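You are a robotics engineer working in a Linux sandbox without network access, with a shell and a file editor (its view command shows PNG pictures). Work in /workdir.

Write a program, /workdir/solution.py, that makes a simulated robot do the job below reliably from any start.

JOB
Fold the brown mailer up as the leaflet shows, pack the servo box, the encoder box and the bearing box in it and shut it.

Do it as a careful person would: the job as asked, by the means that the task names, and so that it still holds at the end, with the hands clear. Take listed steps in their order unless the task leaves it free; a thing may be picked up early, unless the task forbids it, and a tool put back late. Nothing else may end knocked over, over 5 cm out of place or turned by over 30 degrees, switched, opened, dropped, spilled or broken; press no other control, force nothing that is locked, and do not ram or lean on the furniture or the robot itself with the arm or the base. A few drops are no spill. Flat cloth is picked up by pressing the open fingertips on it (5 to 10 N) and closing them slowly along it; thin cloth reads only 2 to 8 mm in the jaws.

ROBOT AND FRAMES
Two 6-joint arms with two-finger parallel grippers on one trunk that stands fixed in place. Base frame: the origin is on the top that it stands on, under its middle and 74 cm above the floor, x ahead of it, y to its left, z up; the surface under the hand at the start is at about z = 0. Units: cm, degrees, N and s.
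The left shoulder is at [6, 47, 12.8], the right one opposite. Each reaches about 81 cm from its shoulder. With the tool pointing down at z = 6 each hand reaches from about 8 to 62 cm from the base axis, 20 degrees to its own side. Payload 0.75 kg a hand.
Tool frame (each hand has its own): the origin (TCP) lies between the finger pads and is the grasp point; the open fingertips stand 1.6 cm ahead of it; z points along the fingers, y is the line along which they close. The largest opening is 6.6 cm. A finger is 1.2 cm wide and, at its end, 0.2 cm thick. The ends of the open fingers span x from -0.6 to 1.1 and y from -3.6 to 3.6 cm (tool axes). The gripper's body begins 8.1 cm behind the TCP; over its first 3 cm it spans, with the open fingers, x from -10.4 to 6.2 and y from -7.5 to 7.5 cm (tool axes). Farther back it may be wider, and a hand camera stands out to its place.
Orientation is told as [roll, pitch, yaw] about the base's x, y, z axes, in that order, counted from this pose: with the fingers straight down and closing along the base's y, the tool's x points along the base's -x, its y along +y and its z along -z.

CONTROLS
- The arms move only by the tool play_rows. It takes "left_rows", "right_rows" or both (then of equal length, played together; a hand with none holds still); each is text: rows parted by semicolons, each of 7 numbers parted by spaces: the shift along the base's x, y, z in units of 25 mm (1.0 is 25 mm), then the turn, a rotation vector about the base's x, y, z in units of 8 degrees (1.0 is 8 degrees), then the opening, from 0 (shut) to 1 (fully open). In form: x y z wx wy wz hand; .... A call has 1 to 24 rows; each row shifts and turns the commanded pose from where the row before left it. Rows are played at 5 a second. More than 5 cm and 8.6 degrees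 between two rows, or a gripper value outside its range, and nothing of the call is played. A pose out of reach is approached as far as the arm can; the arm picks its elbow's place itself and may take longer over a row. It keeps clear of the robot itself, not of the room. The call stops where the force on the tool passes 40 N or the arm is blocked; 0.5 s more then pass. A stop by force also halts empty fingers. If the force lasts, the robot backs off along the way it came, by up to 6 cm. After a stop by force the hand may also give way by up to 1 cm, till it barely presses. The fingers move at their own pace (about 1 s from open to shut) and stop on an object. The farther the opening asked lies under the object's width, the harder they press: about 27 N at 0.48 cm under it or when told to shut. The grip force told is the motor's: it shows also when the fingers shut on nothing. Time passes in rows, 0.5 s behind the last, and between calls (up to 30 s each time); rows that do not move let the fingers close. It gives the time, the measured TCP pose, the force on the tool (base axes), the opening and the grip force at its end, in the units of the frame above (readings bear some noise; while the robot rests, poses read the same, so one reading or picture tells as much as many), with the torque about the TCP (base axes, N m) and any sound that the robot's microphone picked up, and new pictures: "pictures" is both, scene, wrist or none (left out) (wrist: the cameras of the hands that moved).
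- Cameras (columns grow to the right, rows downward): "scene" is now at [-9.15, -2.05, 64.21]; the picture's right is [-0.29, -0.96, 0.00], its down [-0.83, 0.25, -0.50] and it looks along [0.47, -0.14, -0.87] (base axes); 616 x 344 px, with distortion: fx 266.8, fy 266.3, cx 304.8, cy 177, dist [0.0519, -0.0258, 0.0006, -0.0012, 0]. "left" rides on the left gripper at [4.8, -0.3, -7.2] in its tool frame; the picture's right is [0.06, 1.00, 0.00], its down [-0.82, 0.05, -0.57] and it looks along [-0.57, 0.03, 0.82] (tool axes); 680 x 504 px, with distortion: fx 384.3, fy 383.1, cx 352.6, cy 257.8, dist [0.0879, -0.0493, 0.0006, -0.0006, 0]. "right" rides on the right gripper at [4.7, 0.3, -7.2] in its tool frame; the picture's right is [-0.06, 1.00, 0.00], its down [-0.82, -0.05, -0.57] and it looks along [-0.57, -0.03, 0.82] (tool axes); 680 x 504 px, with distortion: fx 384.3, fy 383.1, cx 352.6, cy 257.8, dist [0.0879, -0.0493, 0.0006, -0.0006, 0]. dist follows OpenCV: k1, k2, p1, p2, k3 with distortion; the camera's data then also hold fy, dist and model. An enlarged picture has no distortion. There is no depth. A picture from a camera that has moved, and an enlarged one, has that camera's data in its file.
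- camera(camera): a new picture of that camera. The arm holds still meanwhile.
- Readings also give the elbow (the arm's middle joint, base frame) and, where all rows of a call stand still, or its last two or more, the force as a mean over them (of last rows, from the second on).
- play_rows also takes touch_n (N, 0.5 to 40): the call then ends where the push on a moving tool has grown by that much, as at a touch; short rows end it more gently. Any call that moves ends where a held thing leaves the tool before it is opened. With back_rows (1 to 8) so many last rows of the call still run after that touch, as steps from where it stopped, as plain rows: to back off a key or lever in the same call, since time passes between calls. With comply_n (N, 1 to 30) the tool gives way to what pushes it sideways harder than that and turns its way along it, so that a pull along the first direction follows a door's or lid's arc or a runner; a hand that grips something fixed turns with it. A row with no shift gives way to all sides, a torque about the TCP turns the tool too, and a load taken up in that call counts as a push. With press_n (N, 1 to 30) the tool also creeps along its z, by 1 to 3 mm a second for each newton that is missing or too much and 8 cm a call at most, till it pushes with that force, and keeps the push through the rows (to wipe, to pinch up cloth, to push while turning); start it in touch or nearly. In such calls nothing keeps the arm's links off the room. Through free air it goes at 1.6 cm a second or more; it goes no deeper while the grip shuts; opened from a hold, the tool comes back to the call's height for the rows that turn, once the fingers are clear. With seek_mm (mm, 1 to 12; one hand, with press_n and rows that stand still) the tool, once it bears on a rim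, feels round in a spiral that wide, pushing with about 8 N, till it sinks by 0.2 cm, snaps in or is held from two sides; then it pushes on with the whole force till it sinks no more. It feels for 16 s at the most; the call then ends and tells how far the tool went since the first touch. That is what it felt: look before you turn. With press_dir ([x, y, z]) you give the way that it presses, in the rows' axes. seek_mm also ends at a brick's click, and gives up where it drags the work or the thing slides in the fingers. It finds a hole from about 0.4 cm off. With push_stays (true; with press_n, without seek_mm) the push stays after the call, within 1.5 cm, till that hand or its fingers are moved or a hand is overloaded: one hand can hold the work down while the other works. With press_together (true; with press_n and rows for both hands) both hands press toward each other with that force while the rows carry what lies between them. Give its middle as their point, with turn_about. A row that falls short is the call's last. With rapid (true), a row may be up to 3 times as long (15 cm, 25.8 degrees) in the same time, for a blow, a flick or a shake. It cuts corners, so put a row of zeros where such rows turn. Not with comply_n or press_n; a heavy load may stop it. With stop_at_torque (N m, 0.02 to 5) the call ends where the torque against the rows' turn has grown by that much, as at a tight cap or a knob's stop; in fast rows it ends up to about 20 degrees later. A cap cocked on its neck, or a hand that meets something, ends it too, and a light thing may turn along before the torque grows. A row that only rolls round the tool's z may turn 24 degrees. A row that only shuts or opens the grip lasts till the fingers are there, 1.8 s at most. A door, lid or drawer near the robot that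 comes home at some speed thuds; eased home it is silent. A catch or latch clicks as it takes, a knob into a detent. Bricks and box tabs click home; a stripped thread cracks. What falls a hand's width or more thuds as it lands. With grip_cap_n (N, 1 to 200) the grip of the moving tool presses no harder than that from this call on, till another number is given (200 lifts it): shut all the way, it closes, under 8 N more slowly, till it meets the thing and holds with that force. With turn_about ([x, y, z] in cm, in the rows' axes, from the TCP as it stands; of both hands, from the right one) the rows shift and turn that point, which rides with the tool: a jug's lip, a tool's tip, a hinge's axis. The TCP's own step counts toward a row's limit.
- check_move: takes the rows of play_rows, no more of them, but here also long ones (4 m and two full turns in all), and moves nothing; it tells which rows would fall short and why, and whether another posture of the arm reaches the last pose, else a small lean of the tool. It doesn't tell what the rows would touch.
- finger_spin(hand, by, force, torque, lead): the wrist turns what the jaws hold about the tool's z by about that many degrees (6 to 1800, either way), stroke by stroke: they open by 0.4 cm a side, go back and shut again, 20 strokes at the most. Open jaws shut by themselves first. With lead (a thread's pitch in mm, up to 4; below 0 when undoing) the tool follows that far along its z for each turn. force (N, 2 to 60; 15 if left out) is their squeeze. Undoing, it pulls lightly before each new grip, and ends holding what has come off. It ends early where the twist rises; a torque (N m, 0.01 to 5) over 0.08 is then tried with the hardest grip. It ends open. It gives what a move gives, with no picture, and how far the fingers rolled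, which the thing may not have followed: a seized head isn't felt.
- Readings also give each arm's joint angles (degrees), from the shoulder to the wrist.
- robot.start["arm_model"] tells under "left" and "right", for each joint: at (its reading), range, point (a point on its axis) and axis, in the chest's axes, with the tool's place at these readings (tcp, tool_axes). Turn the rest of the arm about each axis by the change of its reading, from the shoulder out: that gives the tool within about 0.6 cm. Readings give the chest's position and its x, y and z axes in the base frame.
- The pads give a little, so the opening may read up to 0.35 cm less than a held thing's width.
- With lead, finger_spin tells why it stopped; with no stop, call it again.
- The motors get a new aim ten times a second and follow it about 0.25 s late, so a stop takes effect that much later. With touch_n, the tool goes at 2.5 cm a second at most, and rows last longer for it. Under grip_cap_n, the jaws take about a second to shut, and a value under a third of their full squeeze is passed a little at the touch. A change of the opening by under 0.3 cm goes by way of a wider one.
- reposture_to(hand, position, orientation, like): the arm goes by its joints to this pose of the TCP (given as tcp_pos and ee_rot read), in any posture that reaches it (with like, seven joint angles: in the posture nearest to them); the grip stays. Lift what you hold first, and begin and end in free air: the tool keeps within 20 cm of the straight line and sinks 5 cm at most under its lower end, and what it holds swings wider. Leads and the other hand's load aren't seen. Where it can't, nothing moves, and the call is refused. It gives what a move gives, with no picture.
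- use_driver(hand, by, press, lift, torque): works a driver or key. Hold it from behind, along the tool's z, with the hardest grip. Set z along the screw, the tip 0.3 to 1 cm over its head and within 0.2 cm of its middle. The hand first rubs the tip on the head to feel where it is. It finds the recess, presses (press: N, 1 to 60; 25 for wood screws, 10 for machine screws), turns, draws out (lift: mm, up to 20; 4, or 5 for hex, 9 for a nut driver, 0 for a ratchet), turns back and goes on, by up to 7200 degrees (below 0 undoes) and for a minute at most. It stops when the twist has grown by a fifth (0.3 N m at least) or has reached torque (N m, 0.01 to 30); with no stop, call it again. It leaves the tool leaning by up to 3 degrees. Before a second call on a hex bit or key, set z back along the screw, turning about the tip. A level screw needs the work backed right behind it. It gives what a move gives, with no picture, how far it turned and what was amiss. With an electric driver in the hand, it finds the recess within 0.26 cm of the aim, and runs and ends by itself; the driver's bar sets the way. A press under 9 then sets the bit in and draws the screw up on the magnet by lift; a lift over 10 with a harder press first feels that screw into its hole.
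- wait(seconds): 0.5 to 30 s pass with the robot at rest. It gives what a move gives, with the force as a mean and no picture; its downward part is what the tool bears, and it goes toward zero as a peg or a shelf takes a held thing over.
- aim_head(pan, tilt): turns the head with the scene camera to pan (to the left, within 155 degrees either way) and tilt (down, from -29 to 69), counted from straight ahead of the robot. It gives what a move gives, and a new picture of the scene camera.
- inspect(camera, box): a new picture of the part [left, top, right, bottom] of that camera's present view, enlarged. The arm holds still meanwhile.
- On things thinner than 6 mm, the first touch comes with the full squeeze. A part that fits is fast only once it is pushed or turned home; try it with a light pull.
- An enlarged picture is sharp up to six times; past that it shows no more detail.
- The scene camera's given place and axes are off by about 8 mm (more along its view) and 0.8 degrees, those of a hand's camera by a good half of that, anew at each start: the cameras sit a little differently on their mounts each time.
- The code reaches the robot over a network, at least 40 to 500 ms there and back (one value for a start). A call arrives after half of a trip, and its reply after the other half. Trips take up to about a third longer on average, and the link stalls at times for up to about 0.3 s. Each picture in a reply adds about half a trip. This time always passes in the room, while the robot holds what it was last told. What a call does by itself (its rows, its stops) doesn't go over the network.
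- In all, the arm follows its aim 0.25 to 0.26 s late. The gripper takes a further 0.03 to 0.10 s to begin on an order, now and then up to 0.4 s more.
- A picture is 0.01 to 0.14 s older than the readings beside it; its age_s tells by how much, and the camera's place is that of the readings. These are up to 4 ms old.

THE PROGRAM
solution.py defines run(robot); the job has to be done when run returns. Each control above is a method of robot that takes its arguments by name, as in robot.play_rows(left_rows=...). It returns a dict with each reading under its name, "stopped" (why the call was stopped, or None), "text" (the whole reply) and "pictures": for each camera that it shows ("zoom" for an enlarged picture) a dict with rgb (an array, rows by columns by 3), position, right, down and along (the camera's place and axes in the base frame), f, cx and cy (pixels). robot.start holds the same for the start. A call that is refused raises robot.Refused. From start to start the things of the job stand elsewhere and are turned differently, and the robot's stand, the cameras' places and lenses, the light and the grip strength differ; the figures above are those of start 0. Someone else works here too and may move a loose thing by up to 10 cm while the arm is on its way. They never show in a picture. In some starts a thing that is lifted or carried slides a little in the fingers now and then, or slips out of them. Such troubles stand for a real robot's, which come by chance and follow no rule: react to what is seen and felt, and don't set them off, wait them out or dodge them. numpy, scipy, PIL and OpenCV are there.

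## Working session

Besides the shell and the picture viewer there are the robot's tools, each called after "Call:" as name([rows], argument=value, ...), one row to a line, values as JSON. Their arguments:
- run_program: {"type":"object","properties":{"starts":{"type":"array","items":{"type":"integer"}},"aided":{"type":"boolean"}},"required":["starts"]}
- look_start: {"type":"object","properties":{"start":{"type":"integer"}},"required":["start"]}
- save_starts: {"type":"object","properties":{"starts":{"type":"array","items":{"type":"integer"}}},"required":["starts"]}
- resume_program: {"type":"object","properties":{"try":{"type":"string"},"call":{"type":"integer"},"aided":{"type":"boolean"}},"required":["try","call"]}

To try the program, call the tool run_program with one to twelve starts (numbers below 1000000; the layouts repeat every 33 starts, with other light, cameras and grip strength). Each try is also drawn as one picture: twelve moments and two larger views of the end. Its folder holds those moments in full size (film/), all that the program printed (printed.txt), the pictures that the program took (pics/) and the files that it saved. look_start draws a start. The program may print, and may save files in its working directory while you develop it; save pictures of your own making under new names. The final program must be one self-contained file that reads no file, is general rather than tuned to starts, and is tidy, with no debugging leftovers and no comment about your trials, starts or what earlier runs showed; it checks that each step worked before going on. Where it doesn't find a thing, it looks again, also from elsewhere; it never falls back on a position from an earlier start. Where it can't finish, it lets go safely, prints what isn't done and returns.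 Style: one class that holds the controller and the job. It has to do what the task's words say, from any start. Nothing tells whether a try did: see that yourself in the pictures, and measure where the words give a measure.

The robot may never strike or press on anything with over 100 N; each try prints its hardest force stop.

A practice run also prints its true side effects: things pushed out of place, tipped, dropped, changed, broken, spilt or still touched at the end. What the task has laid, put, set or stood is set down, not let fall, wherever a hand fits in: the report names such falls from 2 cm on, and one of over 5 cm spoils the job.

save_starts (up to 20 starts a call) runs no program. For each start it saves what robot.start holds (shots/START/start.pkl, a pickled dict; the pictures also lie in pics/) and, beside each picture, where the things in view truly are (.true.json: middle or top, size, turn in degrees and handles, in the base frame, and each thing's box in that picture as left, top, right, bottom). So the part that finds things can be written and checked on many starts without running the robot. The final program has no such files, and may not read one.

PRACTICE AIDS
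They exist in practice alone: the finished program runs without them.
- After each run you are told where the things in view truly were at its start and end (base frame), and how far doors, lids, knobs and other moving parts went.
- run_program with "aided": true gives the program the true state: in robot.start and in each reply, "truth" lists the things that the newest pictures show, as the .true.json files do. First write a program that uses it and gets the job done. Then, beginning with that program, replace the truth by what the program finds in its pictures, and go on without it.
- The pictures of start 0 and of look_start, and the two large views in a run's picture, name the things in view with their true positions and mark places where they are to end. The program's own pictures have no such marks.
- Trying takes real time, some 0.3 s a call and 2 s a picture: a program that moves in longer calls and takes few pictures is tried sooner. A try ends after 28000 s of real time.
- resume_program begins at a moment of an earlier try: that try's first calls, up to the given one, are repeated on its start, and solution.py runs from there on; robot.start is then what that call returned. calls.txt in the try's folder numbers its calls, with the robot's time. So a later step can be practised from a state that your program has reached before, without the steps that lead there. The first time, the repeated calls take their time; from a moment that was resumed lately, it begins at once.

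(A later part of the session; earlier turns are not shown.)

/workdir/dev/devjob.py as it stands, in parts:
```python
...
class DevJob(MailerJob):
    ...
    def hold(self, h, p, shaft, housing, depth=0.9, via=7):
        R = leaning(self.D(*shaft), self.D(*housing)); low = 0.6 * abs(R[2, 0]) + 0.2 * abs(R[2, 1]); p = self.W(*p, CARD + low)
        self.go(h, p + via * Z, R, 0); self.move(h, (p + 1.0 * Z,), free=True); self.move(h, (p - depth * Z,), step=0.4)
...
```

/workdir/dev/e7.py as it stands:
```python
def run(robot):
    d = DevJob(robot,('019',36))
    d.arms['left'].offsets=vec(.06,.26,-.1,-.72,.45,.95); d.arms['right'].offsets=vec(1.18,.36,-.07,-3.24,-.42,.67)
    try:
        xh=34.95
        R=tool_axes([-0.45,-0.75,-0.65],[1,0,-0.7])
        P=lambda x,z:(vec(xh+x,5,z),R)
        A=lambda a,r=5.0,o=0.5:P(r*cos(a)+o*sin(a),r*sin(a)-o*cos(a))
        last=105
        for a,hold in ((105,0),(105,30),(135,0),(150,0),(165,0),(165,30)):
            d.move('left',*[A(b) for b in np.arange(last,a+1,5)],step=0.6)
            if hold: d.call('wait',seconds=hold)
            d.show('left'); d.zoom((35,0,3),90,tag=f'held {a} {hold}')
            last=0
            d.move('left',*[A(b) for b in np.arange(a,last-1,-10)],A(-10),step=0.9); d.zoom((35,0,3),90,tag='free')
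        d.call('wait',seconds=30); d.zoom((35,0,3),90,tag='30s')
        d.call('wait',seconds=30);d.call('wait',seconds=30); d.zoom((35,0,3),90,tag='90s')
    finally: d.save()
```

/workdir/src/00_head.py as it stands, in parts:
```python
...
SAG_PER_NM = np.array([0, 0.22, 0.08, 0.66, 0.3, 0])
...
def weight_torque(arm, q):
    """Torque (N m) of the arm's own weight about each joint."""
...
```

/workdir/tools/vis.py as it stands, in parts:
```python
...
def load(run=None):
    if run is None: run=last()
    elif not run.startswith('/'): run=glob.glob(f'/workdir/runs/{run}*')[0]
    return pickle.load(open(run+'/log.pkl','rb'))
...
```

```bash
cd /workdir && cat src/00_head.py src/10_model.py src/20_motion.py
```

```text
"""Folds a roll-end mailer from its flat blank, packs three small boxes in it and shuts it.

Units are cm and degrees. The mailer's own frame has its origin in the middle of the floor,
x toward the front wall (the one with the notch) and z up.
"""
from types import SimpleNamespace

import cv2
import numpy as np
from scipy.optimize import least_squares
from scipy.spatial.transform import Rotation

HANDS = ("left", "right")
JOINTS = [0, 1, 3, 4, 5, 6]
FULL_OPENING = 6.6
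TIP = 1.6
X, Y, Z = np.eye(3)

# How far each joint trails its aim: dead band, its growth with the weight's torque, and sag.
DEAD_BAND = np.array([0.2, 0.42, 0.45, 0.32, 0.3, 0.32])
DEAD_BAND_PER_NM = np.array([0, 0.12, 0, 0, 0, 0])
SAG_PER_NM = np.array([0, 0.22, 0.08, 0.66, 0.3, 0])


class Failure(Exception):
    """A step did not work and cannot be made good."""


def vec(*values):
    return np.array(values, float)


def unit(v):
    v = np.asarray(v, float)
    return v / np.linalg.norm(v)


def cos(degrees):
    return np.cos(np.radians(degrees))


def sin(degrees):
    return np.sin(np.radians(degrees))


def skew(v):
    return np.array([[0, -v[2], v[1]], [v[2], 0, -v[0]], [-v[1], v[0], 0]])


def turn(axis, degrees):
    """Rotation matrix about a unit axis."""
    k = skew(axis)
    return np.eye(3) + sin(degrees) * k + (1 - cos(degrees)) * k @ k


def from_rotvec(degrees):
    return Rotation.from_rotvec(degrees, degrees=True).as_matrix()


def to_rotvec(matrix):
    return Rotation.from_matrix(matrix).as_rotvec(degrees=True)


def tool_axes(along, closing):
    """Tool orientation with the fingers along one direction and closing along another."""
    z = unit(along)
    y = unit(closing - z * np.dot(closing, z))
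    return np.column_stack([np.cross(y, z), y, z])


def read_axes(roll_pitch_yaw):
    return Rotation.from_euler("xyz", roll_pitch_yaw, degrees=True).as_matrix() @ np.diag([-1.0, 1, -1])


def forward(arm, q):
    """TCP, tool axes, joint points and joint axes of an arm at the joint angles q."""
    rot, shift = np.eye(3), np.zeros(3)
    points, axes = np.empty((6, 3)), np.empty((6, 3))
    for i in range(6):
        points[i], axes[i] = rot @ arm.points[i] + shift, rot @ arm.axes[i]
        rot = rot @ turn(arm.axes[i], q[i] - arm.at[i])
        shift = points[i] - rot @ arm.points[i]
    return rot @ arm.tcp + shift, rot @ arm.tool, points, axes


def inverse(arm, tcp, tool, q):
    """Joint angles near q that bring the TCP to a pose, and what is left of the error."""
    q = np.array(q, float)
    for _ in range(40):
        place, rot, points, axes = forward(arm, q)
        error = np.r_[tcp - place, 20 * np.radians(to_rotvec(tool @ rot.T))]
        if np.linalg.norm(error) < 2e-3:
            break
        jac = np.vstack([np.cross(axes, place - points).T, 20 * axes.T])
        step = np.degrees(jac.T @ np.linalg.solve(jac @ jac.T + 0.01 * np.eye(6), error))
        q += step / max(1, np.abs(step).max() / 20)
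    return q, np.linalg.norm(error)


def weight_torque(arm, q):
    """Torque (N m) of the arm's own weight about each joint."""
    tcp, tool, points, axes = forward(arm, q)
    torque = np.zeros(6)
    for centre, mass, count in ((points[2], 0.8, 2), (points[4], 0.6, 3), (tcp - 12 * tool[:, 2], 0.7, 6)):
        lever = centre - points[:count]
        torque[:count] += 0.0981 * mass * (lever[:, 0] * axes[:count, 1] - lever[:, 1] * axes[:count, 0])
    return torque
CARD = 0.3
WALL_X, EAR_Y, SIDE_Y, TOP_Y, INNER_Y, END_Y = 6.65, 10.5, 10.82, 18.15, 18.81, 25.9
FRONT_X, LID_X, TUCK_X, WING_Y = 13.9, -14.0, -26.85, 9.67
SIDES = {"left": 1, "right": -1}


def blank_panels():
    """The panels of the flat blank: parent, a point of the crease, the way out from it, and outline."""
    def mirrored(half):
        return half + [(x, -y) for x, y in half[::-1]]

    def across(half):
        return half + [(-x, y) for x, y in half[::-1]]

    notch = [(FRONT_X - 1.05 * cos(a), 1.05 * sin(a)) for a in (15, 50, 90)]
    panels = {
        "floor": (None, (0, 0), (1, 0), mirrored([(WALL_X, SIDE_Y), (-WALL_X, SIDE_Y)])),
        "front": ("floor", (WALL_X, 0), (1, 0), mirrored(notch + [(FRONT_X, EAR_Y), (WALL_X, EAR_Y)])),
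        "back": ("floor", (-WALL_X, 0), (-1, 0), mirrored([(-WALL_X, EAR_Y), (LID_X, EAR_Y)])),
        "lid": ("back", (LID_X, 0), (-1, 0), mirrored([(LID_X, WING_Y), (TUCK_X, WING_Y)])),
        "tuck": ("lid", (TUCK_X, 0), (-1, 0),
                 mirrored([(TUCK_X, 9.25), (-31.6, 9.25), (-32.6, 8.98), (-33.33, 8.25), (-33.6, 7.25)]))}
    ear = [(13.72, EAR_Y), (13.55, 14.25), (12.15, 16.75), (7.35, 16.75), (6.95, 16.35), (6.95, EAR_Y)]
    wing = [(-14.2, WING_Y), (-14.4, 11.2), (-15.3, 12.6), (-17.0, 14.2), (-19.9, 16.1), (-24.2, 16.1), (-26.3, WING_Y)]
    tabs = [(6.35, INNER_Y), (6.1, END_Y), (4.75, END_Y), (4.6, 26.15), (2.4, 26.15), (2.25, END_Y)]
    for side, sign in SIDES.items():
        for name, parent, crease, outline in (
                ("front ear", "front", EAR_Y, ear), ("back ear", "back", EAR_Y, [(-x, y) for x, y in ear]),
                ("wing", "lid", WING_Y, wing), ("outer", "floor", SIDE_Y, across([(6.8, SIDE_Y), (6.8, TOP_Y)])),
                ("top", f"{side} outer", TOP_Y, across([(6.35, TOP_Y), (6.35, INNER_Y)])),
                ("inner", f"{side} top", INNER_Y, across(tabs))):
            panels[f"{side} {name}"] = (parent, (0, sign * crease), (0, sign), [(x, sign * y) for x, y in outline])
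    return {name: SimpleNamespace(parent=parent, crease=vec(*crease, 0), axis=np.cross(vec(*way, 0), Z),
                                  outline=np.array(outline, float))
            for name, (parent, crease, way, outline) in panels.items()}


PANELS = blank_panels()


def panel_pose(state, name):
    """Rotation and shift that take a panel's middle plane from the flat blank to where it is.

    A state holds the floor's place under "x", "y" and "yaw", and each crease's angle under its panel's name.
    """
    panel = PANELS[name]
    if panel.parent is None:
        return turn(Z, state["yaw"]), vec(state["x"], state["y"], CARD / 2)
    rot, shift = panel_pose(state, panel.parent)
    folded = rot @ turn(panel.axis, state[name])
    return folded, shift + (rot - folded) @ panel.crease


def on_panel(state, name, x, y, inside=0.0):
    """Base-frame place of a point of the flat blank, a given distance to the inside of its panel."""
    rot, shift = panel_pose(state, name)
    return shift + rot @ vec(x, y, inside)


def leaning(shaft, housing):
    """Tool axes with the wrist in one direction from the fingertips and the bulky housing toward another."""
    return tool_axes(-unit(shaft), np.cross(shaft, housing))




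class MailerJob:
    """The controller of both arms and the job that it does with them."""

    def __init__(self, robot):
        self.robot = robot
        self.reply = robot.start
        self.arms = {hand: self.describe_arm(hand) for hand in HANDS}

    # ---------------------------------------------------------------- readings

    def describe_arm(self, hand):
        start = self.robot.start
        model, chest = start["arm_model"][hand], np.array(start["chest position"])
        axes = np.array(model["axis"])[JOINTS]
        arm = SimpleNamespace(
            at=np.array(model["at"])[JOINTS], limits=np.array(model["range"])[JOINTS],
            points=np.array(model["point"])[JOINTS] + chest, axes=axes / np.linalg.norm(axes, axis=1)[:, None],
            tcp=np.array(model["tcp"]) + chest, tool=Rotation.from_matrix(np.array(model["tool_axes"]).T).as_matrix(),
            offsets=np.zeros(6), mount=np.zeros(6), opening=start[hand + "_opening"], trust=0.0)
        arm.q = arm.at.copy()
        arm.aim = arm.q - SAG_PER_NM * weight_torque(arm, arm.q)
        arm.asked = min(arm.opening, FULL_OPENING)
        arm.goal = arm.q.copy()
        return arm

    def call(self, name, **args):
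        """Calls a control and takes in the readings that come back."""
        reply = getattr(self.robot, name)(**args)
        if "left_tcp_pos" in reply:
            self.reply = reply
            for hand, arm in self.arms.items():
                q = np.array(reply[hand + "_joint angles"])[JOINTS]
                exact, _ = inverse(arm, np.array(reply[hand + "_tcp_pos"]), read_axes(reply[hand + "_ee_rot"]), q)
                arm.q = exact if np.abs(exact - q).max() < 0.5 else q
                arm.opening = reply[hand + "_opening"]
        return reply

    def pose(self, hand):
        """Where the middle of the fingertips truly is, and the tool's axes."""
        arm = self.arms[hand]
        tcp, tool = forward(arm, arm.q + arm.offsets)[:2]
        return tcp + TIP * tool[:, 2], tool

    def goal(self, hand):
        """The fingertips' pose that the last move was meant to end in."""
        arm = self.arms[hand]
        tcp, tool = forward(arm, arm.goal + arm.offsets)[:2]
        return tcp + TIP * tool[:, 2], tool

    # ---------------------------------------------------------------- motion

    def line(self, hand, poses, step=2.5):
        """Joint path (with openings) along straight lines through poses (tip, axes, opening)."""
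        arm = self.arms[hand]
        (tip, tool), opening, q = self.goal(hand), arm.asked, arm.goal + arm.offsets
        path = []
        for pose in poses:
            to_tip, to_tool, to_opening = (tuple(pose) + (None, None))[:3]
            to_tip = tip if to_tip is None else np.asarray(to_tip, float)
            to_tool = tool if to_tool is None else to_tool
            opening = opening if to_opening is None else to_opening
            swing = to_rotvec(to_tool @ tool.T)
            count = int(np.ceil(max(np.linalg.norm(to_tip - tip) / step, np.linalg.norm(swing) / 5, 1e-9)))
            for share in np.arange(1, count + 1) / count:
                axes = from_rotvec(swing * share) @ tool
                q, error = inverse(arm, tip + (to_tip - tip) * share - TIP * axes[:, 2], axes, q)
                if error > 0.3 or np.any(np.abs(q - arm.offsets - arm.limits.mean(1)) > np.ptp(arm.limits, axis=1) / 2):
                    raise Failure(f"the {hand} hand cannot reach {np.round(to_tip, 1)}")
                path.append((q - arm.offsets, opening))
            tip, tool = to_tip, to_tool
        return path

    def posture(self, hand, tip, tool):
        """Joint angles, with the elbow up and the wrist bent down, that bring the fingertips to a pose."""
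        arm = self.arms[hand]
        for roll in (0, 90, -90):
            q, error = inverse(arm, tip - TIP * tool[:, 2], tool, arm.at * vec(1, 1, 1, 0, 1, 0) + vec(0, 0, 0, roll, 0, 0))
            if sin(q[4]) < 0:
                q[3:] = q[3] + 180, -q[4], q[5] + 180
            q = (q - arm.offsets + 180) % 360 - 180
            if error < 0.05 and np.all((arm.limits[:, 0] < q) & (q < arm.limits[:, 1])):
                return q
        raise Failure(f"the {hand} hand cannot reach {np.round(tip, 1)}")

    def swing(self, hand, tip, tool, opening=None):
        """Joint path on which all joints turn evenly to a pose."""
        arm = self.arms[hand]
        start, end = arm.goal, self.posture(hand, np.asarray(tip, float), tool)
        poses = [forward(arm, start + (end - start) * share)[:2] for share in np.linspace(0, 1, 11)]
        pace = max(max(np.linalg.norm(b[0] - a[0]) / 3.5, np.linalg.norm(to_rotvec(b[1] @ a[1].T)) / 6.5)
                   for a, b in zip(poses, poses[1:]))
        count = int(np.ceil(max(10 * pace, np.abs(end - start).max() / 9, 1)))
        return [(start + (end - start) * k / count, arm.asked if opening is None else opening) for k in range(1, count + 1)]

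    def rows(self, arm, path):
        """Rows that make the arm follow a joint path, with its lag and sag made up for."""
        tcp, tool = forward(arm, arm.aim)[:2]
        last, rows = arm.q, []
        torque = weight_torque(arm, last)
        side = np.clip((arm.aim + SAG_PER_NM * torque - last) / (DEAD_BAND + DEAD_BAND_PER_NM * abs(torque)), -1, 1)
        for q, opening in path:
            torque = weight_torque(arm, q)
            side = np.clip(side + (q - last) / 0.06, -1, 1)
            aim = q + side * (DEAD_BAND + DEAD_BAND_PER_NM * abs(torque)) - SAG_PER_NM * torque
            to_tcp, to_tool = forward(arm, aim)[:2]
            shift, swing = to_tcp - tcp, to_rotvec(to_tool @ tool.T)
            excess = max(1, np.linalg.norm(shift) / 4.9, np.linalg.norm(swing) / 8.5)
            shift, swing = shift / excess, swing / excess
            tcp, tool, last = tcp + shift, from_rotvec(swing) @ tool, q
            rows.append(" ".join(f"{v:.4f}" for v in (*shift / 2.5, *swing / 8, opening / FULL_OPENING)))
        arm.aim = inverse(arm, tcp, tool, aim)[0]
        arm.goal, arm.asked = path[-1]
        return ";".join(rows)

    def play(self, paths, free=False, **options):
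        """Plays joint paths, one for each hand named. Tells whether they ran to their end."""
        length = max(len(path) for path in paths.values())
        paths = {hand: path + path[-1:] * (length - len(path)) for hand, path in paths.items()}
        for first in range(0, length, 24):
            before = {hand: self.arms[hand].q for hand in paths}
            rows = {hand + "_rows": self.rows(self.arms[hand], path[first:first + 24]) for hand, path in paths.items()}
            reply = self.call("play_rows", **rows, **options)
            for hand in paths:
                arm = self.arms[hand]
                if reply["stopped"]:
                    arm.aim = arm.q - SAG_PER_NM * weight_torque(arm, arm.q)
                    arm.goal, arm.trust = arm.q.copy(), 0.0
                elif free or any(key.startswith(hand + " hand out of reach") for key in reply):
                    moved = np.abs(arm.q - before[hand]) > 0.3
                    arm.aim += np.where(moved, (arm.q - arm.goal) * (1 - 0.7 * arm.trust), 0)
                    arm.trust = max(arm.trust, float(moved[:3].all()))
            if reply["stopped"]:
                return False
        return True

    def go(self, hand, tip, tool, opening=None):
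        return self.play({hand: self.swing(hand, tip, tool, opening)}, free=True)

    def move(self, hand, *poses, step=2.5, free=False, **options):
        return self.play({hand: self.line(hand, poses, step)}, free, **options)
```

```bash
cd /workdir && cat dev/devjob.py dev/e13.py tools/dry.py tools/build.py tools/pics.py
```

```text
import pickle, os, copy, glob
np.set_printoptions(precision=2, suppress=True, linewidth=200)
class DevJob(MailerJob):
    tag = ''
    def __init__(self, robot, resume=None):
        if resume:
            old = pickle.load(open(glob.glob(f'/workdir/runs/{resume[0]}*')[0] + '/log.pkl', 'rb'))[:resume[1] + 1]
            last = [l for l in old if 'scene' in (l.get('pictures') or {})][-1]
            self.log = [l if l is last or l is old[0] else dict(l, pictures={}) for l in old]
            if 'state' in old[-1]: self.__dict__.update(copy.deepcopy(old[-1]['state']))
            else:
                self.log0 = old[0]; MailerJob.__init__(self, SimpleNamespace(start=old[0]))
                l = [l for l in old if 'left_tcp_pos' in l][-1]
                for h, a in self.arms.items():
                    a.q = np.array(l[h + '_joint angles'])[JOINTS]; a.goal = a.q.copy(); a.aim = a.q - SAG_PER_NM * weight_torque(a, a.q); a.asked = a.opening = max(0, min(6.6, l[h + '_opening']))
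            self.robot = robot
        else:
            self.log = [dict(robot.start, tag='start', call='start')]
            super().__init__(robot)
    def snap(self):
        st = {k: v for k, v in self.__dict__.items() if k not in ('robot', 'log', 'log0', 'reply')}
        st['reply'] = {k: v for k, v in self.reply.items() if k not in ('pictures', 'text')}
        self.log[-1]['state'] = copy.deepcopy(st)
    def call(self, name, **args):
        r = super().call(name, **args)
        self.log.append(dict(r, tag=self.tag, call=name, args=args, q={h: a.q + a.offsets for h, a in self.arms.items()}, goal={h: a.goal + a.offsets for h, a in self.arms.items()}))
        if r.get('stopped'): print('STOP', len(self.log) - 1, r['stopped'][:95])
        for k in r:
            if 'sound' in k or 'hear' in k: print('  SOUND', len(self.log) - 1, k, r[k])
        self.snap()
        return r
    def play(self, *a, **k):
        ok = super().play(*a, **k); self.snap(); return ok
    def save(self): pickle.dump(self.log, open('log.pkl', 'wb'))
    def show(self, h, tag=''):
        p, R = self.pose(h); g, G = self.goal(h)
        print(tag, h[0], 'goal', g, 'err', p - g, 'rot', round(float(np.linalg.norm(to_rotvec(R @ G.T))), 1), 'F', np.round(self.reply[h + '_force']), 'op', self.arms[h].opening)
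    def zoom(self, P, half=70, tag=''):
        c = [l['pictures']['scene'] for l in self.log if 'scene' in (l.get('pictures') or {})][-1]
        d = np.asarray(P, float) - c['position']; u = c['cx'] + c['f'] * (d @ c['right']) / (d @ c['along']); v = c['cy'] + c['f'] * (d @ c['down']) / (d @ c['along'])
        hw, hh = half, half * 344 / 616; u = min(max(u, hw), 616 - hw); v = min(max(v, hh), 344 - hh)
        self.tag = tag
        r = self.call('inspect', camera='scene', box=[int(u - hw), int(v - hh), int(u + hw), int(v + hh)]); self.tag = ''
        self.tell(r, tag); return r
    def tell(self, r, tag=''):
        A = {t['name'][13:].replace('right ', 'R').replace('left ', 'L').replace(' wall', '').replace(' ', ''): round(t['now']) for t in r.get('truth', []) if 'now' in t}
        M = [(t['centre'], t['yaw'], t['tilt']) for t in r.get('truth', []) if t['name'] == 'brown mailer']
        print('  #%d' % (len(self.log) - 1), tag, ' '.join(f'{k}={v}' for k, v in A.items() if v), *M)
    def locate(self, r=None, tag=None):
        """mailer state from the truth"""
        self.tag = tag or ''; r = r or self.call('inspect', camera='scene', box=[158, 30, 458, 198]); self.tag = ''
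        if not hasattr(self, 'state'): self.state = dict.fromkeys(PANELS, 0.0)
        for t in r['truth']:
            if t['name'] == 'brown mailer': self.state.update(x=t['centre'][0], y=t['centre'][1], yaw=t['yaw'] - 90)
            elif 'now' in t:
                n = t['name'][13:].replace('lid wing', 'wing').replace('wall top', 'top').replace(' wall', '').replace('tuck flap', 'tuck')
                n = n.replace('left', 'R').replace('right', 'left').replace('R', 'right')
                if n in PANELS: self.state[n] = t['now']
                else: print('??', n)
        if tag is not None: self.tell(r, tag)
        self.snap(); return r
    def tell(self, r, tag=''):
        A = {t['name'][13:].replace('right ', 'L').replace('left ', 'R').replace(' wall', '').replace(' ', ''): round(t['now']) for t in r.get('truth', []) if 'now' in t}
        M = [(t['centre'], t['yaw'], t['tilt']) for t in r.get('truth', []) if t['name'] == 'brown mailer']
        print('  #%d' % (len(self.log) - 1), tag, ' '.join(f'{k}={v}' for k, v in sorted(A.items()) if v), *M)
    def W(self, *p): return vec(self.state['x'], self.state['y'], 0) + self.D(*p)
    def D(self, *p): return turn(Z, self.state['yaw']) @ vec(*p)
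    def hold(self, h, p, shaft, housing, depth=0.9, via=7):
        R = leaning(self.D(*shaft), self.D(*housing)); low = 0.6 * abs(R[2, 0]) + 0.2 * abs(R[2, 1]); p = self.W(*p, CARD + low)
        self.go(h, p + via * Z, R, 0); self.move(h, (p + 1.0 * Z,), free=True); self.move(h, (p - depth * Z,), step=0.4)
    def rise(self, h, dz=8, d=(0, 0, 0)):
        p = self.pose(h)[0]; self.move(h, (p + Z,), (p + dz * Z + vec(*d),), free=True)
def start1(d):
    d.arms['left'].offsets=vec(.06,.26,-.1,-.72,.45,.95); d.arms['right'].offsets=vec(1.18,.36,-.07,-3.24,-.42,.67)
def arc(d,hx,sg,r,a,y,o=0.5):
    """tip outside a panel hinged at x=hx that opens toward sg*x"""
    return d.W(hx+sg*(r*cos(a)+o*sin(a)),y,CARD/2+r*sin(a)-o*cos(a))
def thing(r,name): return [t for t in r['truth'] if t['name']==name][0]
def run(robot):
    d = DevJob(robot); start1(d)
    try:
        r=d.call('aim_head',pan=0,tilt=69); d.locate(r)
        t=thing(r,'encoder box'); print(t)
        p=vec(*t['centre'][:2],0.5); R=turn(Z,t['yaw']-180)@tool_axes(-Z,Y)
        d.go('left',p+8*Z,R); d.move('left',(p+2.5*Z,),free=True); d.move('left',(p,),step=1); d.move('left',(p,R,0)); d.show('left')
        d.move('left',(p+6*Z,),free=True); p=vec(-2,29,0.6); R=turn(Z,-100)@tool_axes(-Z,Y); d.go('left',p+6*Z,R); d.move('left',(p+2*Z,),free=True); d.move('left',(p,),step=0.7); d.move('left',(p,R,6.6)); d.rise('left',14,(14,0,0))
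        d.hold('right',(-2,0),(-.15,-.45,1),(1,0,0),0.7)
        d.move('right',(d.goal('right')[0]+vec(9.5,3,0),),step=0.6); d.rise('right',2); d.locate(tag='dragged')
        d.hold('right',(-2,1),(-.1,-.5,.85),(0,-1,0),via=3); d.locate(tag='held')
        y=5; R=leaning(d.D(.5,.7,.52),d.D(0,-1,1))
        d.go('left',d.W(15.8,y,8),R,0); d.move('left',(d.W(15.8,y,0),),(d.W(15.3,y,-2.8),),free=True)
        d.move('left',(d.W(12.6,y,-2.5),),(d.W(12.2,y,0.5),),step=0.5); d.locate(tag='under')
        R2=leaning(d.D(.45,.5,.75),d.D(0,-1,1))
        d.move('left',*[(arc(d,6.65,1,5.4,a,y),) for a in range(10,91,5)],step=1.2); d.zoom((30,0,5),110,'F90')
        d.move('left',(arc(d,6.65,1,5.4,90,y),R2),*[(arc(d,6.65,1,5.4,a,y),) for a in range(95,151,5)],step=1.2); d.show('left'); d.zoom((30,0,5),110,'F150')
        for t in (30,30):
            d.call('wait',seconds=t); d.zoom((30,0,5),110,'held')
        d.move('left',*[(arc(d,6.65,1,5.4,a,y),) for a in range(150,59,-10)],step=1.2); d.rise('left',10,(2,6,0)); d.locate(tag='free')
        d.move('right',(d.goal('right')[0]+vec(35.6-d.state['x'],0,0),),step=0.6); d.rise('right',14,(-4,-12,0)); d.locate(tag='P2')
    finally: d.save()
"""dry run of solution.py against a perfect kinematic robot (checks reach only)"""
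import sys,pickle,glob,os,numpy as np
src=open('/workdir/solution.py').read(); G={}; exec(src,G)
L=pickle.load(open(glob.glob('/workdir/runs/'+(sys.argv[1] if len(sys.argv)>1 else '019')+'*')[0]+'/log.pkl','rb'))
k=int(sys.argv[2]) if len(sys.argv)>2 else 1
class R:
    start=L[0]
    class Refused(Exception): pass
    def __getattr__(s,n):
        return lambda **a:dict(stopped=None,text='',truth=L[k]['truth'],pictures={'scene':L[1]['pictures']['scene']})
J=G['MailerJob']; old=J.play; W={}
def play(self,paths,free=False,**o):
    for h,p in paths.items():
        a=self.arms[h]; qs=np.array([q for q,_ in p]); reach=max(np.linalg.norm(G['forward'](a,q)[2][4]-a.points[1]) for q in qs)
        jump=np.abs(np.diff(np.vstack([a.q,qs]),axis=0)).max()
        if reach>55 or np.abs(qs[:,4]).min()<15 or jump>15: print('  WARN',h,'reach %.0f q5min %.0f jump %.0f'%(reach,np.abs(qs[:,4]).min(),jump),qs[-1].round(),G['forward'](a,qs[-1])[0].round())
        if os.environ.get('V'): print('   ',h,qs[-1].round(),G['forward'](a,qs[-1])[0].round(),'minz %.1f'%min(G['forward'](a,q)[0][2] for q in qs),'reach %.0f'%reach)
        a.q=a.goal=p[-1][0]; a.asked=a.opening=p[-1][1]
    return True
J.play=play; G['DevJob'].show=lambda *a,**k:None; G['DevJob'].snap=lambda s:None; G['DevJob'].tell=lambda *a,**k:None; G['DevJob'].save=lambda s:None
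G['run'](R())
import sys,glob
s=''.join(open(f).read() for f in sorted(glob.glob('/workdir/src/*.py')))
if len(sys.argv)>1: s+=open('/workdir/dev/devjob.py').read()+'\n\n'+open('/workdir/dev/'+sys.argv[1]+'.py').read()
compile(s,'solution.py','exec')
open('/workdir/solution.py','w').write(s)
"""pics.py run [first last] : grid of the tagged pictures of a run"""
import sys; sys.path.insert(0,'/workdir/tools')
from vis import *
L=load(sys.argv[1]); ks=[int(k) for k in sys.argv[2].split(',')] if len(sys.argv)>2 and sys.argv[2]!='-' else [k for k,l in enumerate(L) if l['tag'] and k and l.get('pictures')]
sc=float(sys.argv[3]) if len(sys.argv)>3 else 0.7; cols=int(sys.argv[4]) if len(sys.argv)>4 else 3
ims=[];lab=[]
for k in ks:
    for n,p in (L[k].get('pictures') or {}).items(): ims.append(p['rgb']); lab.append(f"{k} {L[k]['tag']}")
grid(ims,cols,'p',sc,lab,0.8); print(lab)
```

View /workdir/view/leaflet.png

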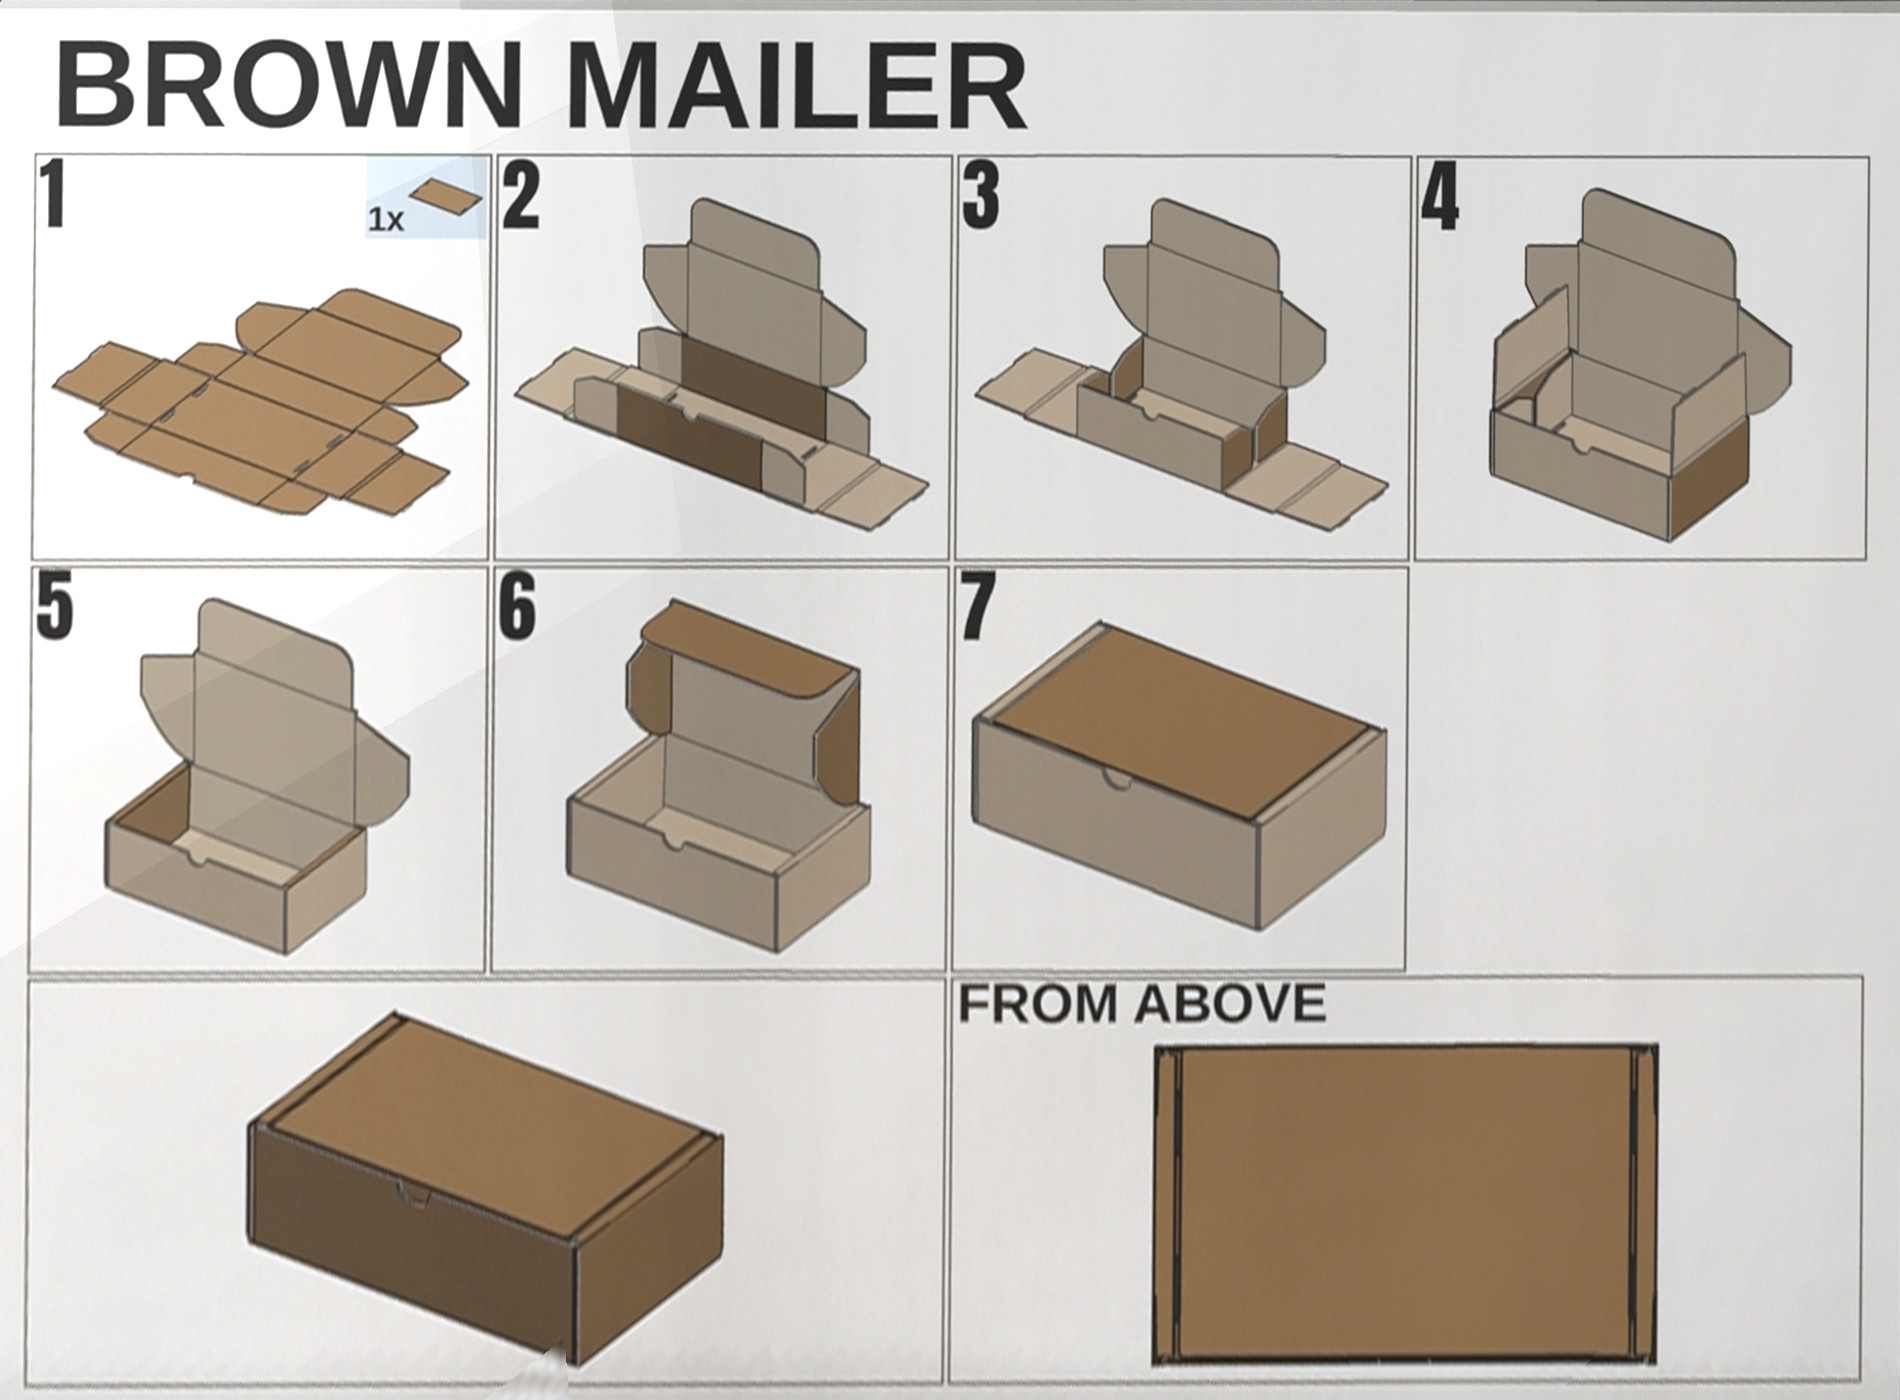

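View /workdir/view/hand.png

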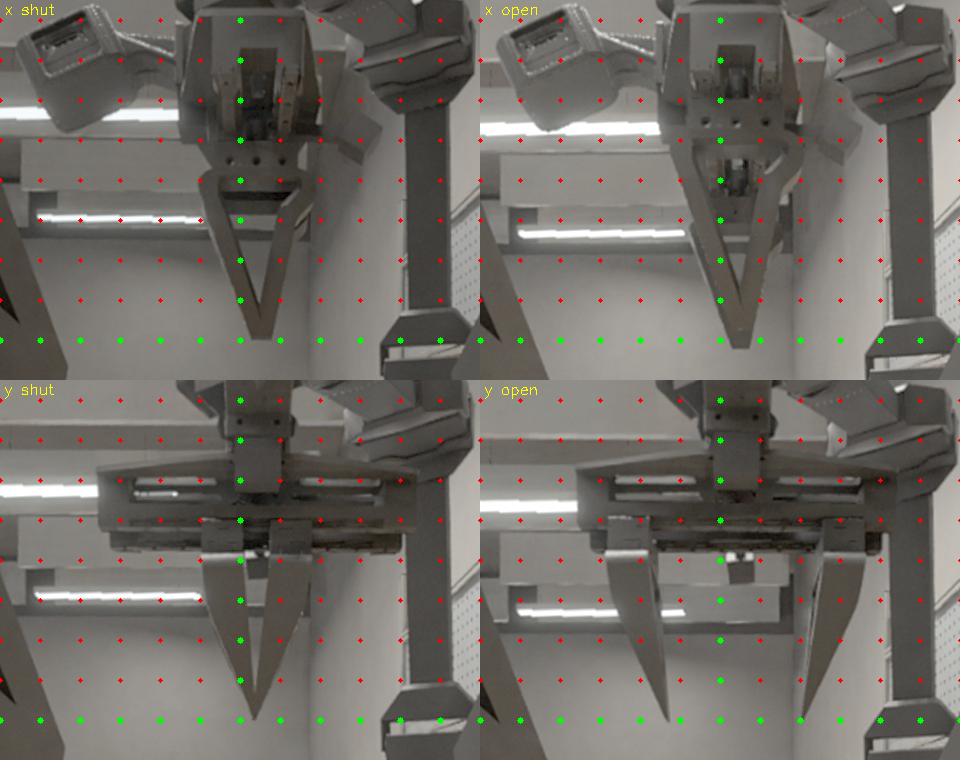

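```bash
cd /workdir && ls shots/1 shots/1/pics 2>/dev/null; python3 -c "
import json,glob
for f in sorted(glob.glob('shots/1/pics/*scene*.true.json')):
    d=json.load(open(f))
    for t in (d if isinstance(d,list) else d.get('things',d)): print(t)
"; cat tools/vis.py
```

```text
shots/1:
pics
start.pkl

shots/1/pics:
000_left.json
000_left.png
000_left.true.json
000_right.json
000_right.png
000_right.true.json
000_scene.json
000_scene.png
000_scene.true.json
{'name': 'brown mailer', 'centre': [19.6, -4.1, 0.2], 'size': [21.6, 13.3, 0.3], 'yaw': 90.0, 'tilt': 0, 'foot_top_z': [0.0, 0.3], 'box': [254, 138, 336, 193]}
{'name': 'servo box', 'centre': [28.1, -50.8, 0.9], 'size': [6.2, 4.4, 1.7], 'yaw': 49.0, 'tilt': 0, 'foot_top_z': [0.0, 1.7], 'box': [426, 100, 452, 122]}
{'name': 'brown mailer inside', 'top': [19.2, -4.2, 0.3], 'size': [17.2, 10.6], 'yaw': 90.0}
{'name': 'encoder box', 'centre': [31.8, 18.3, 0.8], 'size': [7.0, 4.0, 1.6], 'yaw': 112.0, 'tilt': 0, 'foot_top_z': [0.0, 1.6], 'box': [197, 128, 227, 151]}
{'name': 'bearing box', 'centre': [1.8, 20.1, 0.8], 'size': [5.6, 3.4, 1.6], 'yaw': 39.0, 'tilt': 0, 'foot_top_z': [0.0, 1.6], 'box': [197, 230, 225, 257]}
{'name': 'brown mailer right front ear', 'centre': [29.6, 9.4, 0.2], 'handles': [[29.2, 11.9, 0.2]], 'moves': 'turns', 'axis': [1.0, 0.01, 0.0], 'pivot': [29.8, 6.4, 0.2], 'now': -0.0, 'shut_open': [90.0, 0.0], 'box': [232, 130, 255, 153]}
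{'name': 'brown mailer right outer wall', 'centre': [19.4, 10.4, 0.2], 'moves': 'turns', 'axis': [1.0, 0.01, 0.0], 'pivot': [19.5, 6.7, 0.2], 'now': -0.0, 'shut_open': [90.0, 0.0], 'box': [228, 150, 260, 198]}
{'name': 'brown mailer front wall', 'centre': [29.8, -4.1, 0.2], 'moves': 'turns', 'axis': [0.01, -1.0, 0.0], 'pivot': [26.2, -4.1, 0.2], 'now': 0.0, 'shut_open': [90.0, 0.0], 'box': [252, 118, 324, 151]}
{'name': 'brown mailer right wall top', 'centre': [19.4, 14.3, 0.2], 'moves': 'turns', 'axis': [1.0, 0.01, 0.0], 'pivot': [19.4, 14.0, 0.2], 'now': 0.0, 'shut_open': [90.0, 0.0], 'box': [227, 156, 233, 198]}
{'name': 'brown mailer left front ear', 'centre': [29.8, -17.6, 0.2], 'handles': [[29.5, -20.0, 0.2]], 'moves': 'turns', 'axis': [-1.0, -0.01, 0.0], 'pivot': [30.0, -14.6, 0.2], 'now': -0.0, 'shut_open': [90.0, 0.0], 'box': [319, 117, 344, 137]}
{'name': 'brown mailer right inner wall', 'centre': [19.4, 18.3, 0.2], 'handles': [[19.4, 21.1, 0.2]], 'moves': 'turns', 'axis': [1.0, 0.01, 0.0], 'pivot': [19.4, 14.7, 0.2], 'now': 0.0, 'shut_open': [90.0, 0.0], 'box': [200, 156, 230, 202]}
{'name': 'brown mailer left inner wall', 'centre': [19.7, -26.6, 0.2], 'handles': [[19.8, -29.4, 0.2]], 'moves': 'turns', 'axis': [-1.0, -0.01, 0.0], 'pivot': [19.7, -23.0, 0.2], 'now': 0.0, 'shut_open': [90.0, 0.0], 'box': [352, 130, 388, 172]}
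{'name': 'brown mailer left wall top', 'centre': [19.7, -22.6, 0.2], 'moves': 'turns', 'axis': [-1.0, -0.01, 0.0], 'pivot': [19.7, -22.3, 0.2], 'now': 0.0, 'shut_open': [90.0, 0.0], 'box': [350, 133, 364, 172]}
{'name': 'brown mailer left outer wall', 'centre': [19.7, -18.6, 0.2], 'moves': 'turns', 'axis': [-1.0, -0.01, 0.0], 'pivot': [19.6, -15.0, 0.2], 'now': 0.0, 'shut_open': [90.0, 0.0], 'box': [326, 133, 362, 178]}
{'name': 'brown mailer right back ear', 'centre': [9.3, 9.3, 0.2], 'handles': [[9.7, 11.7, 0.2]], 'moves': 'turns', 'axis': [1.0, 0.01, 0.0], 'pivot': [9.1, 6.3, 0.2], 'now': 0.0, 'shut_open': [90.0, 0.0], 'box': [239, 194, 265, 220]}
{'name': 'brown mailer back wall', 'centre': [9.2, -4.2, 0.2], 'moves': 'turns', 'axis': [-0.01, 1.0, 0.0], 'pivot': [12.9, -4.2, 0.2], 'now': -0.0, 'shut_open': [90.0, 0.0], 'box': [261, 178, 342, 219]}
import pickle, numpy as np, cv2, glob, sys, json
sys.path.insert(0,'/workdir/dev')
from base import *
def last(k=-1): return sorted(glob.glob('/workdir/runs/*'))[k]
def load(run=None):
    if run is None: run=last()
    elif not run.startswith('/'): run=glob.glob(f'/workdir/runs/{run}*')[0]
    return pickle.load(open(run+'/log.pkl','rb'))
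def project(c,P):
    P=np.asarray(P,float); d=P-np.array(c['position']); z=d@np.array(c['along']); x=d@np.array(c['right'])/z; y=d@np.array(c['down'])/z
    if c.get('dist') is not None:
        k1,k2,p1,p2,k3=c['dist']; r2=x*x+y*y; s=1+k1*r2+k2*r2*r2+k3*r2**3
        x,y=x*s+2*p1*x*y+p2*(r2+2*x*x), y*s+p1*(r2+2*y*y)+2*p2*x*y
    return np.stack([c['cx']+c['f']*x,c['cy']+c.get('fy',c['f'])*y],-1)
def grid(ims,cols,name,scale=1.0,labels=None,gamma=1.0):
    h=max(i.shape[0] for i in ims);w=max(i.shape[1] for i in ims)
    rows=(len(ims)+cols-1)//cols
    G=np.zeros((rows*h,cols*w,3),np.uint8)
    for k,i in enumerate(ims):
        i=np.ascontiguousarray((255*(i/255.)**gamma).astype(np.uint8))
        if labels: cv2.putText(i,str(labels[k]),(4,int(14/scale)),0,0.5/scale,(255,255,0),max(1,int(round(1/scale))))
        G[k//cols*h:k//cols*h+i.shape[0],k%cols*w:k%cols*w+i.shape[1]]=i
    if scale!=1: G=cv2.resize(G,None,fx=scale,fy=scale,interpolation=cv2.INTER_AREA)
    cv2.imwrite('/workdir/view/'+name+'.png',G[:,:,::-1])
```

```bash
cd /workdir && python3 - <<'E'
s=open('src/20_motion.py').read()
s=s.replace('''            for hand in paths:
                arm = self.arms[hand]
                if reply["stopped"]:
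                    arm.aim = arm.q - SAG_PER_NM * weight_torque(arm, arm.q)
                    arm.goal, arm.trust = arm.q.copy(), 0.0
                elif free or any(key.startswith(hand + " hand out of reach") for key in reply):
                    moved = np.abs(arm.q - before[hand]) > 0.3
                    arm.aim += np.where(moved, (arm.q - arm.goal) * (1 - 0.7 * arm.trust), 0)
                    arm.trust = max(arm.trust, float(moved[:3].all()))
            if reply["stopped"]:
                return False
''','''            if reply["stopped"]:
                for arm in self.arms.values():
                    arm.aim = arm.q - SAG_PER_NM * weight_torque(arm, arm.q)
                    arm.goal, arm.trust = arm.q.copy(), 0.0
                return False
            for hand in paths:
                arm = self.arms[hand]
                if free or any(key.startswith(hand + " hand out of reach") for key in reply):
                    moved = np.abs(arm.q - before[hand]) > 0.3
                    arm.aim += np.where(moved, (arm.q - arm.goal) * (1 - 0.7 * arm.trust), 0)
                    arm.trust = max(arm.trust, float(moved[:3].all()))
''')
open('src/20_motion.py','w').write(s)
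s=open('dev/e13.py').read()
s=s.replace("d.hold('right',(-2,0),(-.15,-.45,1),(1,0,0),0.7)","d.hold('right',(-2,0),(-.1,-.2,1),(0,-1,0),0.7)").replace("(-.1,-.5,.85),(0,-1,0),via=3","(-.25,-.25,1),(0,-1,0),via=3")
open('dev/e13.py','w').write(s)
E
python3 tools/build.py e13 && V=1 python3 tools/dry.py 019 1
```

```text
{'name': 'encoder box', 'centre': [31.8, 18.3, 0.8], 'size': [7.0, 4.0, 1.6], 'yaw': 112.0, 'tilt': 0, 'foot_top_z': [0.0, 1.6]}
    left [ 48.   9. 103.   1.  67. -21.] [32. 18. 10.] minz 10.2 reach 55
    left [ 48.  14. 108.   1.  58. -21.] [32. 18.  5.] minz 4.7 reach 42
    left [ 48.  17. 109.   1.  53. -21.] [32. 18.  2.] minz 2.2 reach 40
    left [ 48.  17. 109.   1.  53. -21.] [32. 18.  2.] minz 2.2 reach 40
    left [ 48.  11. 105.   1.  64. -21.] [32. 18.  8.] minz 4.2 reach 41
    left [114. -24. 143.   1.  61.  13.] [-2. 29.  8.] minz 8.2 reach 40
    left [114. -18. 147.   1.  50.  13.] [-2. 29.  4.] minz 4.3 reach 24
    left [114. -14. 149.   1.  45.  13.] [-2. 29.  2.] minz 2.3 reach 22
    left [114. -14. 149.   1.  45.  13.] [-2. 29.  2.] minz 2.3 reach 22
    left [ 72. -32. 132.   1.  79. -29.] [12. 29. 16.] minz 3.3 reach 30
    right [ 75.  12. 101.  -0.  54. 167.] [17. -5.  9.] minz 9.2 reach 48
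    right [ 75.  18. 106.  -1.  44. 168.] [18. -5.  3.] minz 3.2 reach 42
    right [ 75.  20. 107.  -1.  41. 168.] [18. -5.  1.] minz 1.5 reach 41
    right [ 64.  29.  91.   3.  47. 155.] [27. -2.  2.] minz 1.5 reach 46
    right [ 64.  27.  90.   3.  50. 155.] [27. -2.  4.] minz 2.6 reach 47Traceback (most recent call last):
  File "/workdir/tools/dry.py", line 21, in <module>
    G['run'](R())
    ~~~~~~~~^^^^^
  File "<string>", line 406, in run
  File "<string>", line 385, in hold
  File "<string>", line 310, in go
  File "<string>", line 261, in swing
  File "<string>", line 256, in posture
Failure: the right hand cannot reach [17.6 -3.1  3.5]
```

```bash
cd /workdir && grep -n "hold(" dev/e6.py dev/e7.py dev/e8.py | head; sed -i 's/(-.25,-.25,1),(0,-1,0),via=3/(-.25,-.25,1),(-1,-.6,0),via=3/; s/(-.1,-.2,1),(0,-1,0),0.7/(-.1,-.2,1),(-1,-.6,0),0.7/' dev/e13.py; python3 tools/build.py e13 && V=1 python3 tools/dry.py 019 1 | tail -22
```

```text
    left [114. -24. 143.   1.  61.  13.] [-2. 29.  8.] minz 8.2 reach 40
    left [114. -18. 147.   1.  50.  13.] [-2. 29.  4.] minz 4.3 reach 24
    left [114. -14. 149.   1.  45.  13.] [-2. 29.  2.] minz 2.3 reach 22
    left [114. -14. 149.   1.  45.  13.] [-2. 29.  2.] minz 2.3 reach 22
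    left [ 72. -32. 132.   1.  79. -29.] [12. 29. 16.] minz 3.3 reach 30
    right [  75.   12.  101.   -0.   54. -133.] [17. -5.  9.] minz 9.2 reach 48
    right [  75.   18.  106.   -1.   44. -132.] [18. -5.  3.] minz 3.2 reach 42
    right [  75.   20.  107.   -1.   41. -132.] [18. -5.  1.] minz 1.5 reach 41
    right [  64.   29.   91.    3.   47. -145.] [27. -2.  2.] minz 1.5 reach 46
    right [  64.   27.   90.    3.   50. -145.] [27. -2.  4.] minz 2.6 reach 47
    right [  79.   16.  106.  -13.   43. -120.] [17. -4.  5.] minz 4.1 reach 45
    right [  79.   18.  108.  -15.   40. -118.] [17. -4.  3.] minz 3.1 reach 40
    right [  79.   20.  109.  -16.   37. -116.] [17. -4.  1.] minz 1.2 reach 40
    left [ 38.  39.  76.  63.  75. -88.] [36.  2.  9.] minz 9.2 reach 51
    left [  38.   51.   78.   67.   69. -100.] [36.  2. -2.] minz -1.7 reach 51
    left [  40.   43.   87.   68.   67. -100.] [33.  2.  2.] minz -1.6 reach 50
    left [ 45.  31.  97.  70.  64. -98.] [28.  2.  7.] minz 1.7 reach 48
    left [ 54.  27.  98.  52.  56. -80.] [23.  2.  5.] minz 4.7 reach 47
    left [ 47.  34.  83.  47.  66. -78.] [30.  1.  6.] minz 4.7 reach 49
    left [ 40.  22.  83.  43.  80. -74.] [32.  8. 16.] minz 7.1 reach 49
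    right [  59.   28.   94.   -5.   39. -146.] [33. -4.  1.] minz 1.2 reach 45
    right [  54.   -4.  112.   -1.   53. -153.] [ 29. -16.  15.] minz 2.3 reach 46
```

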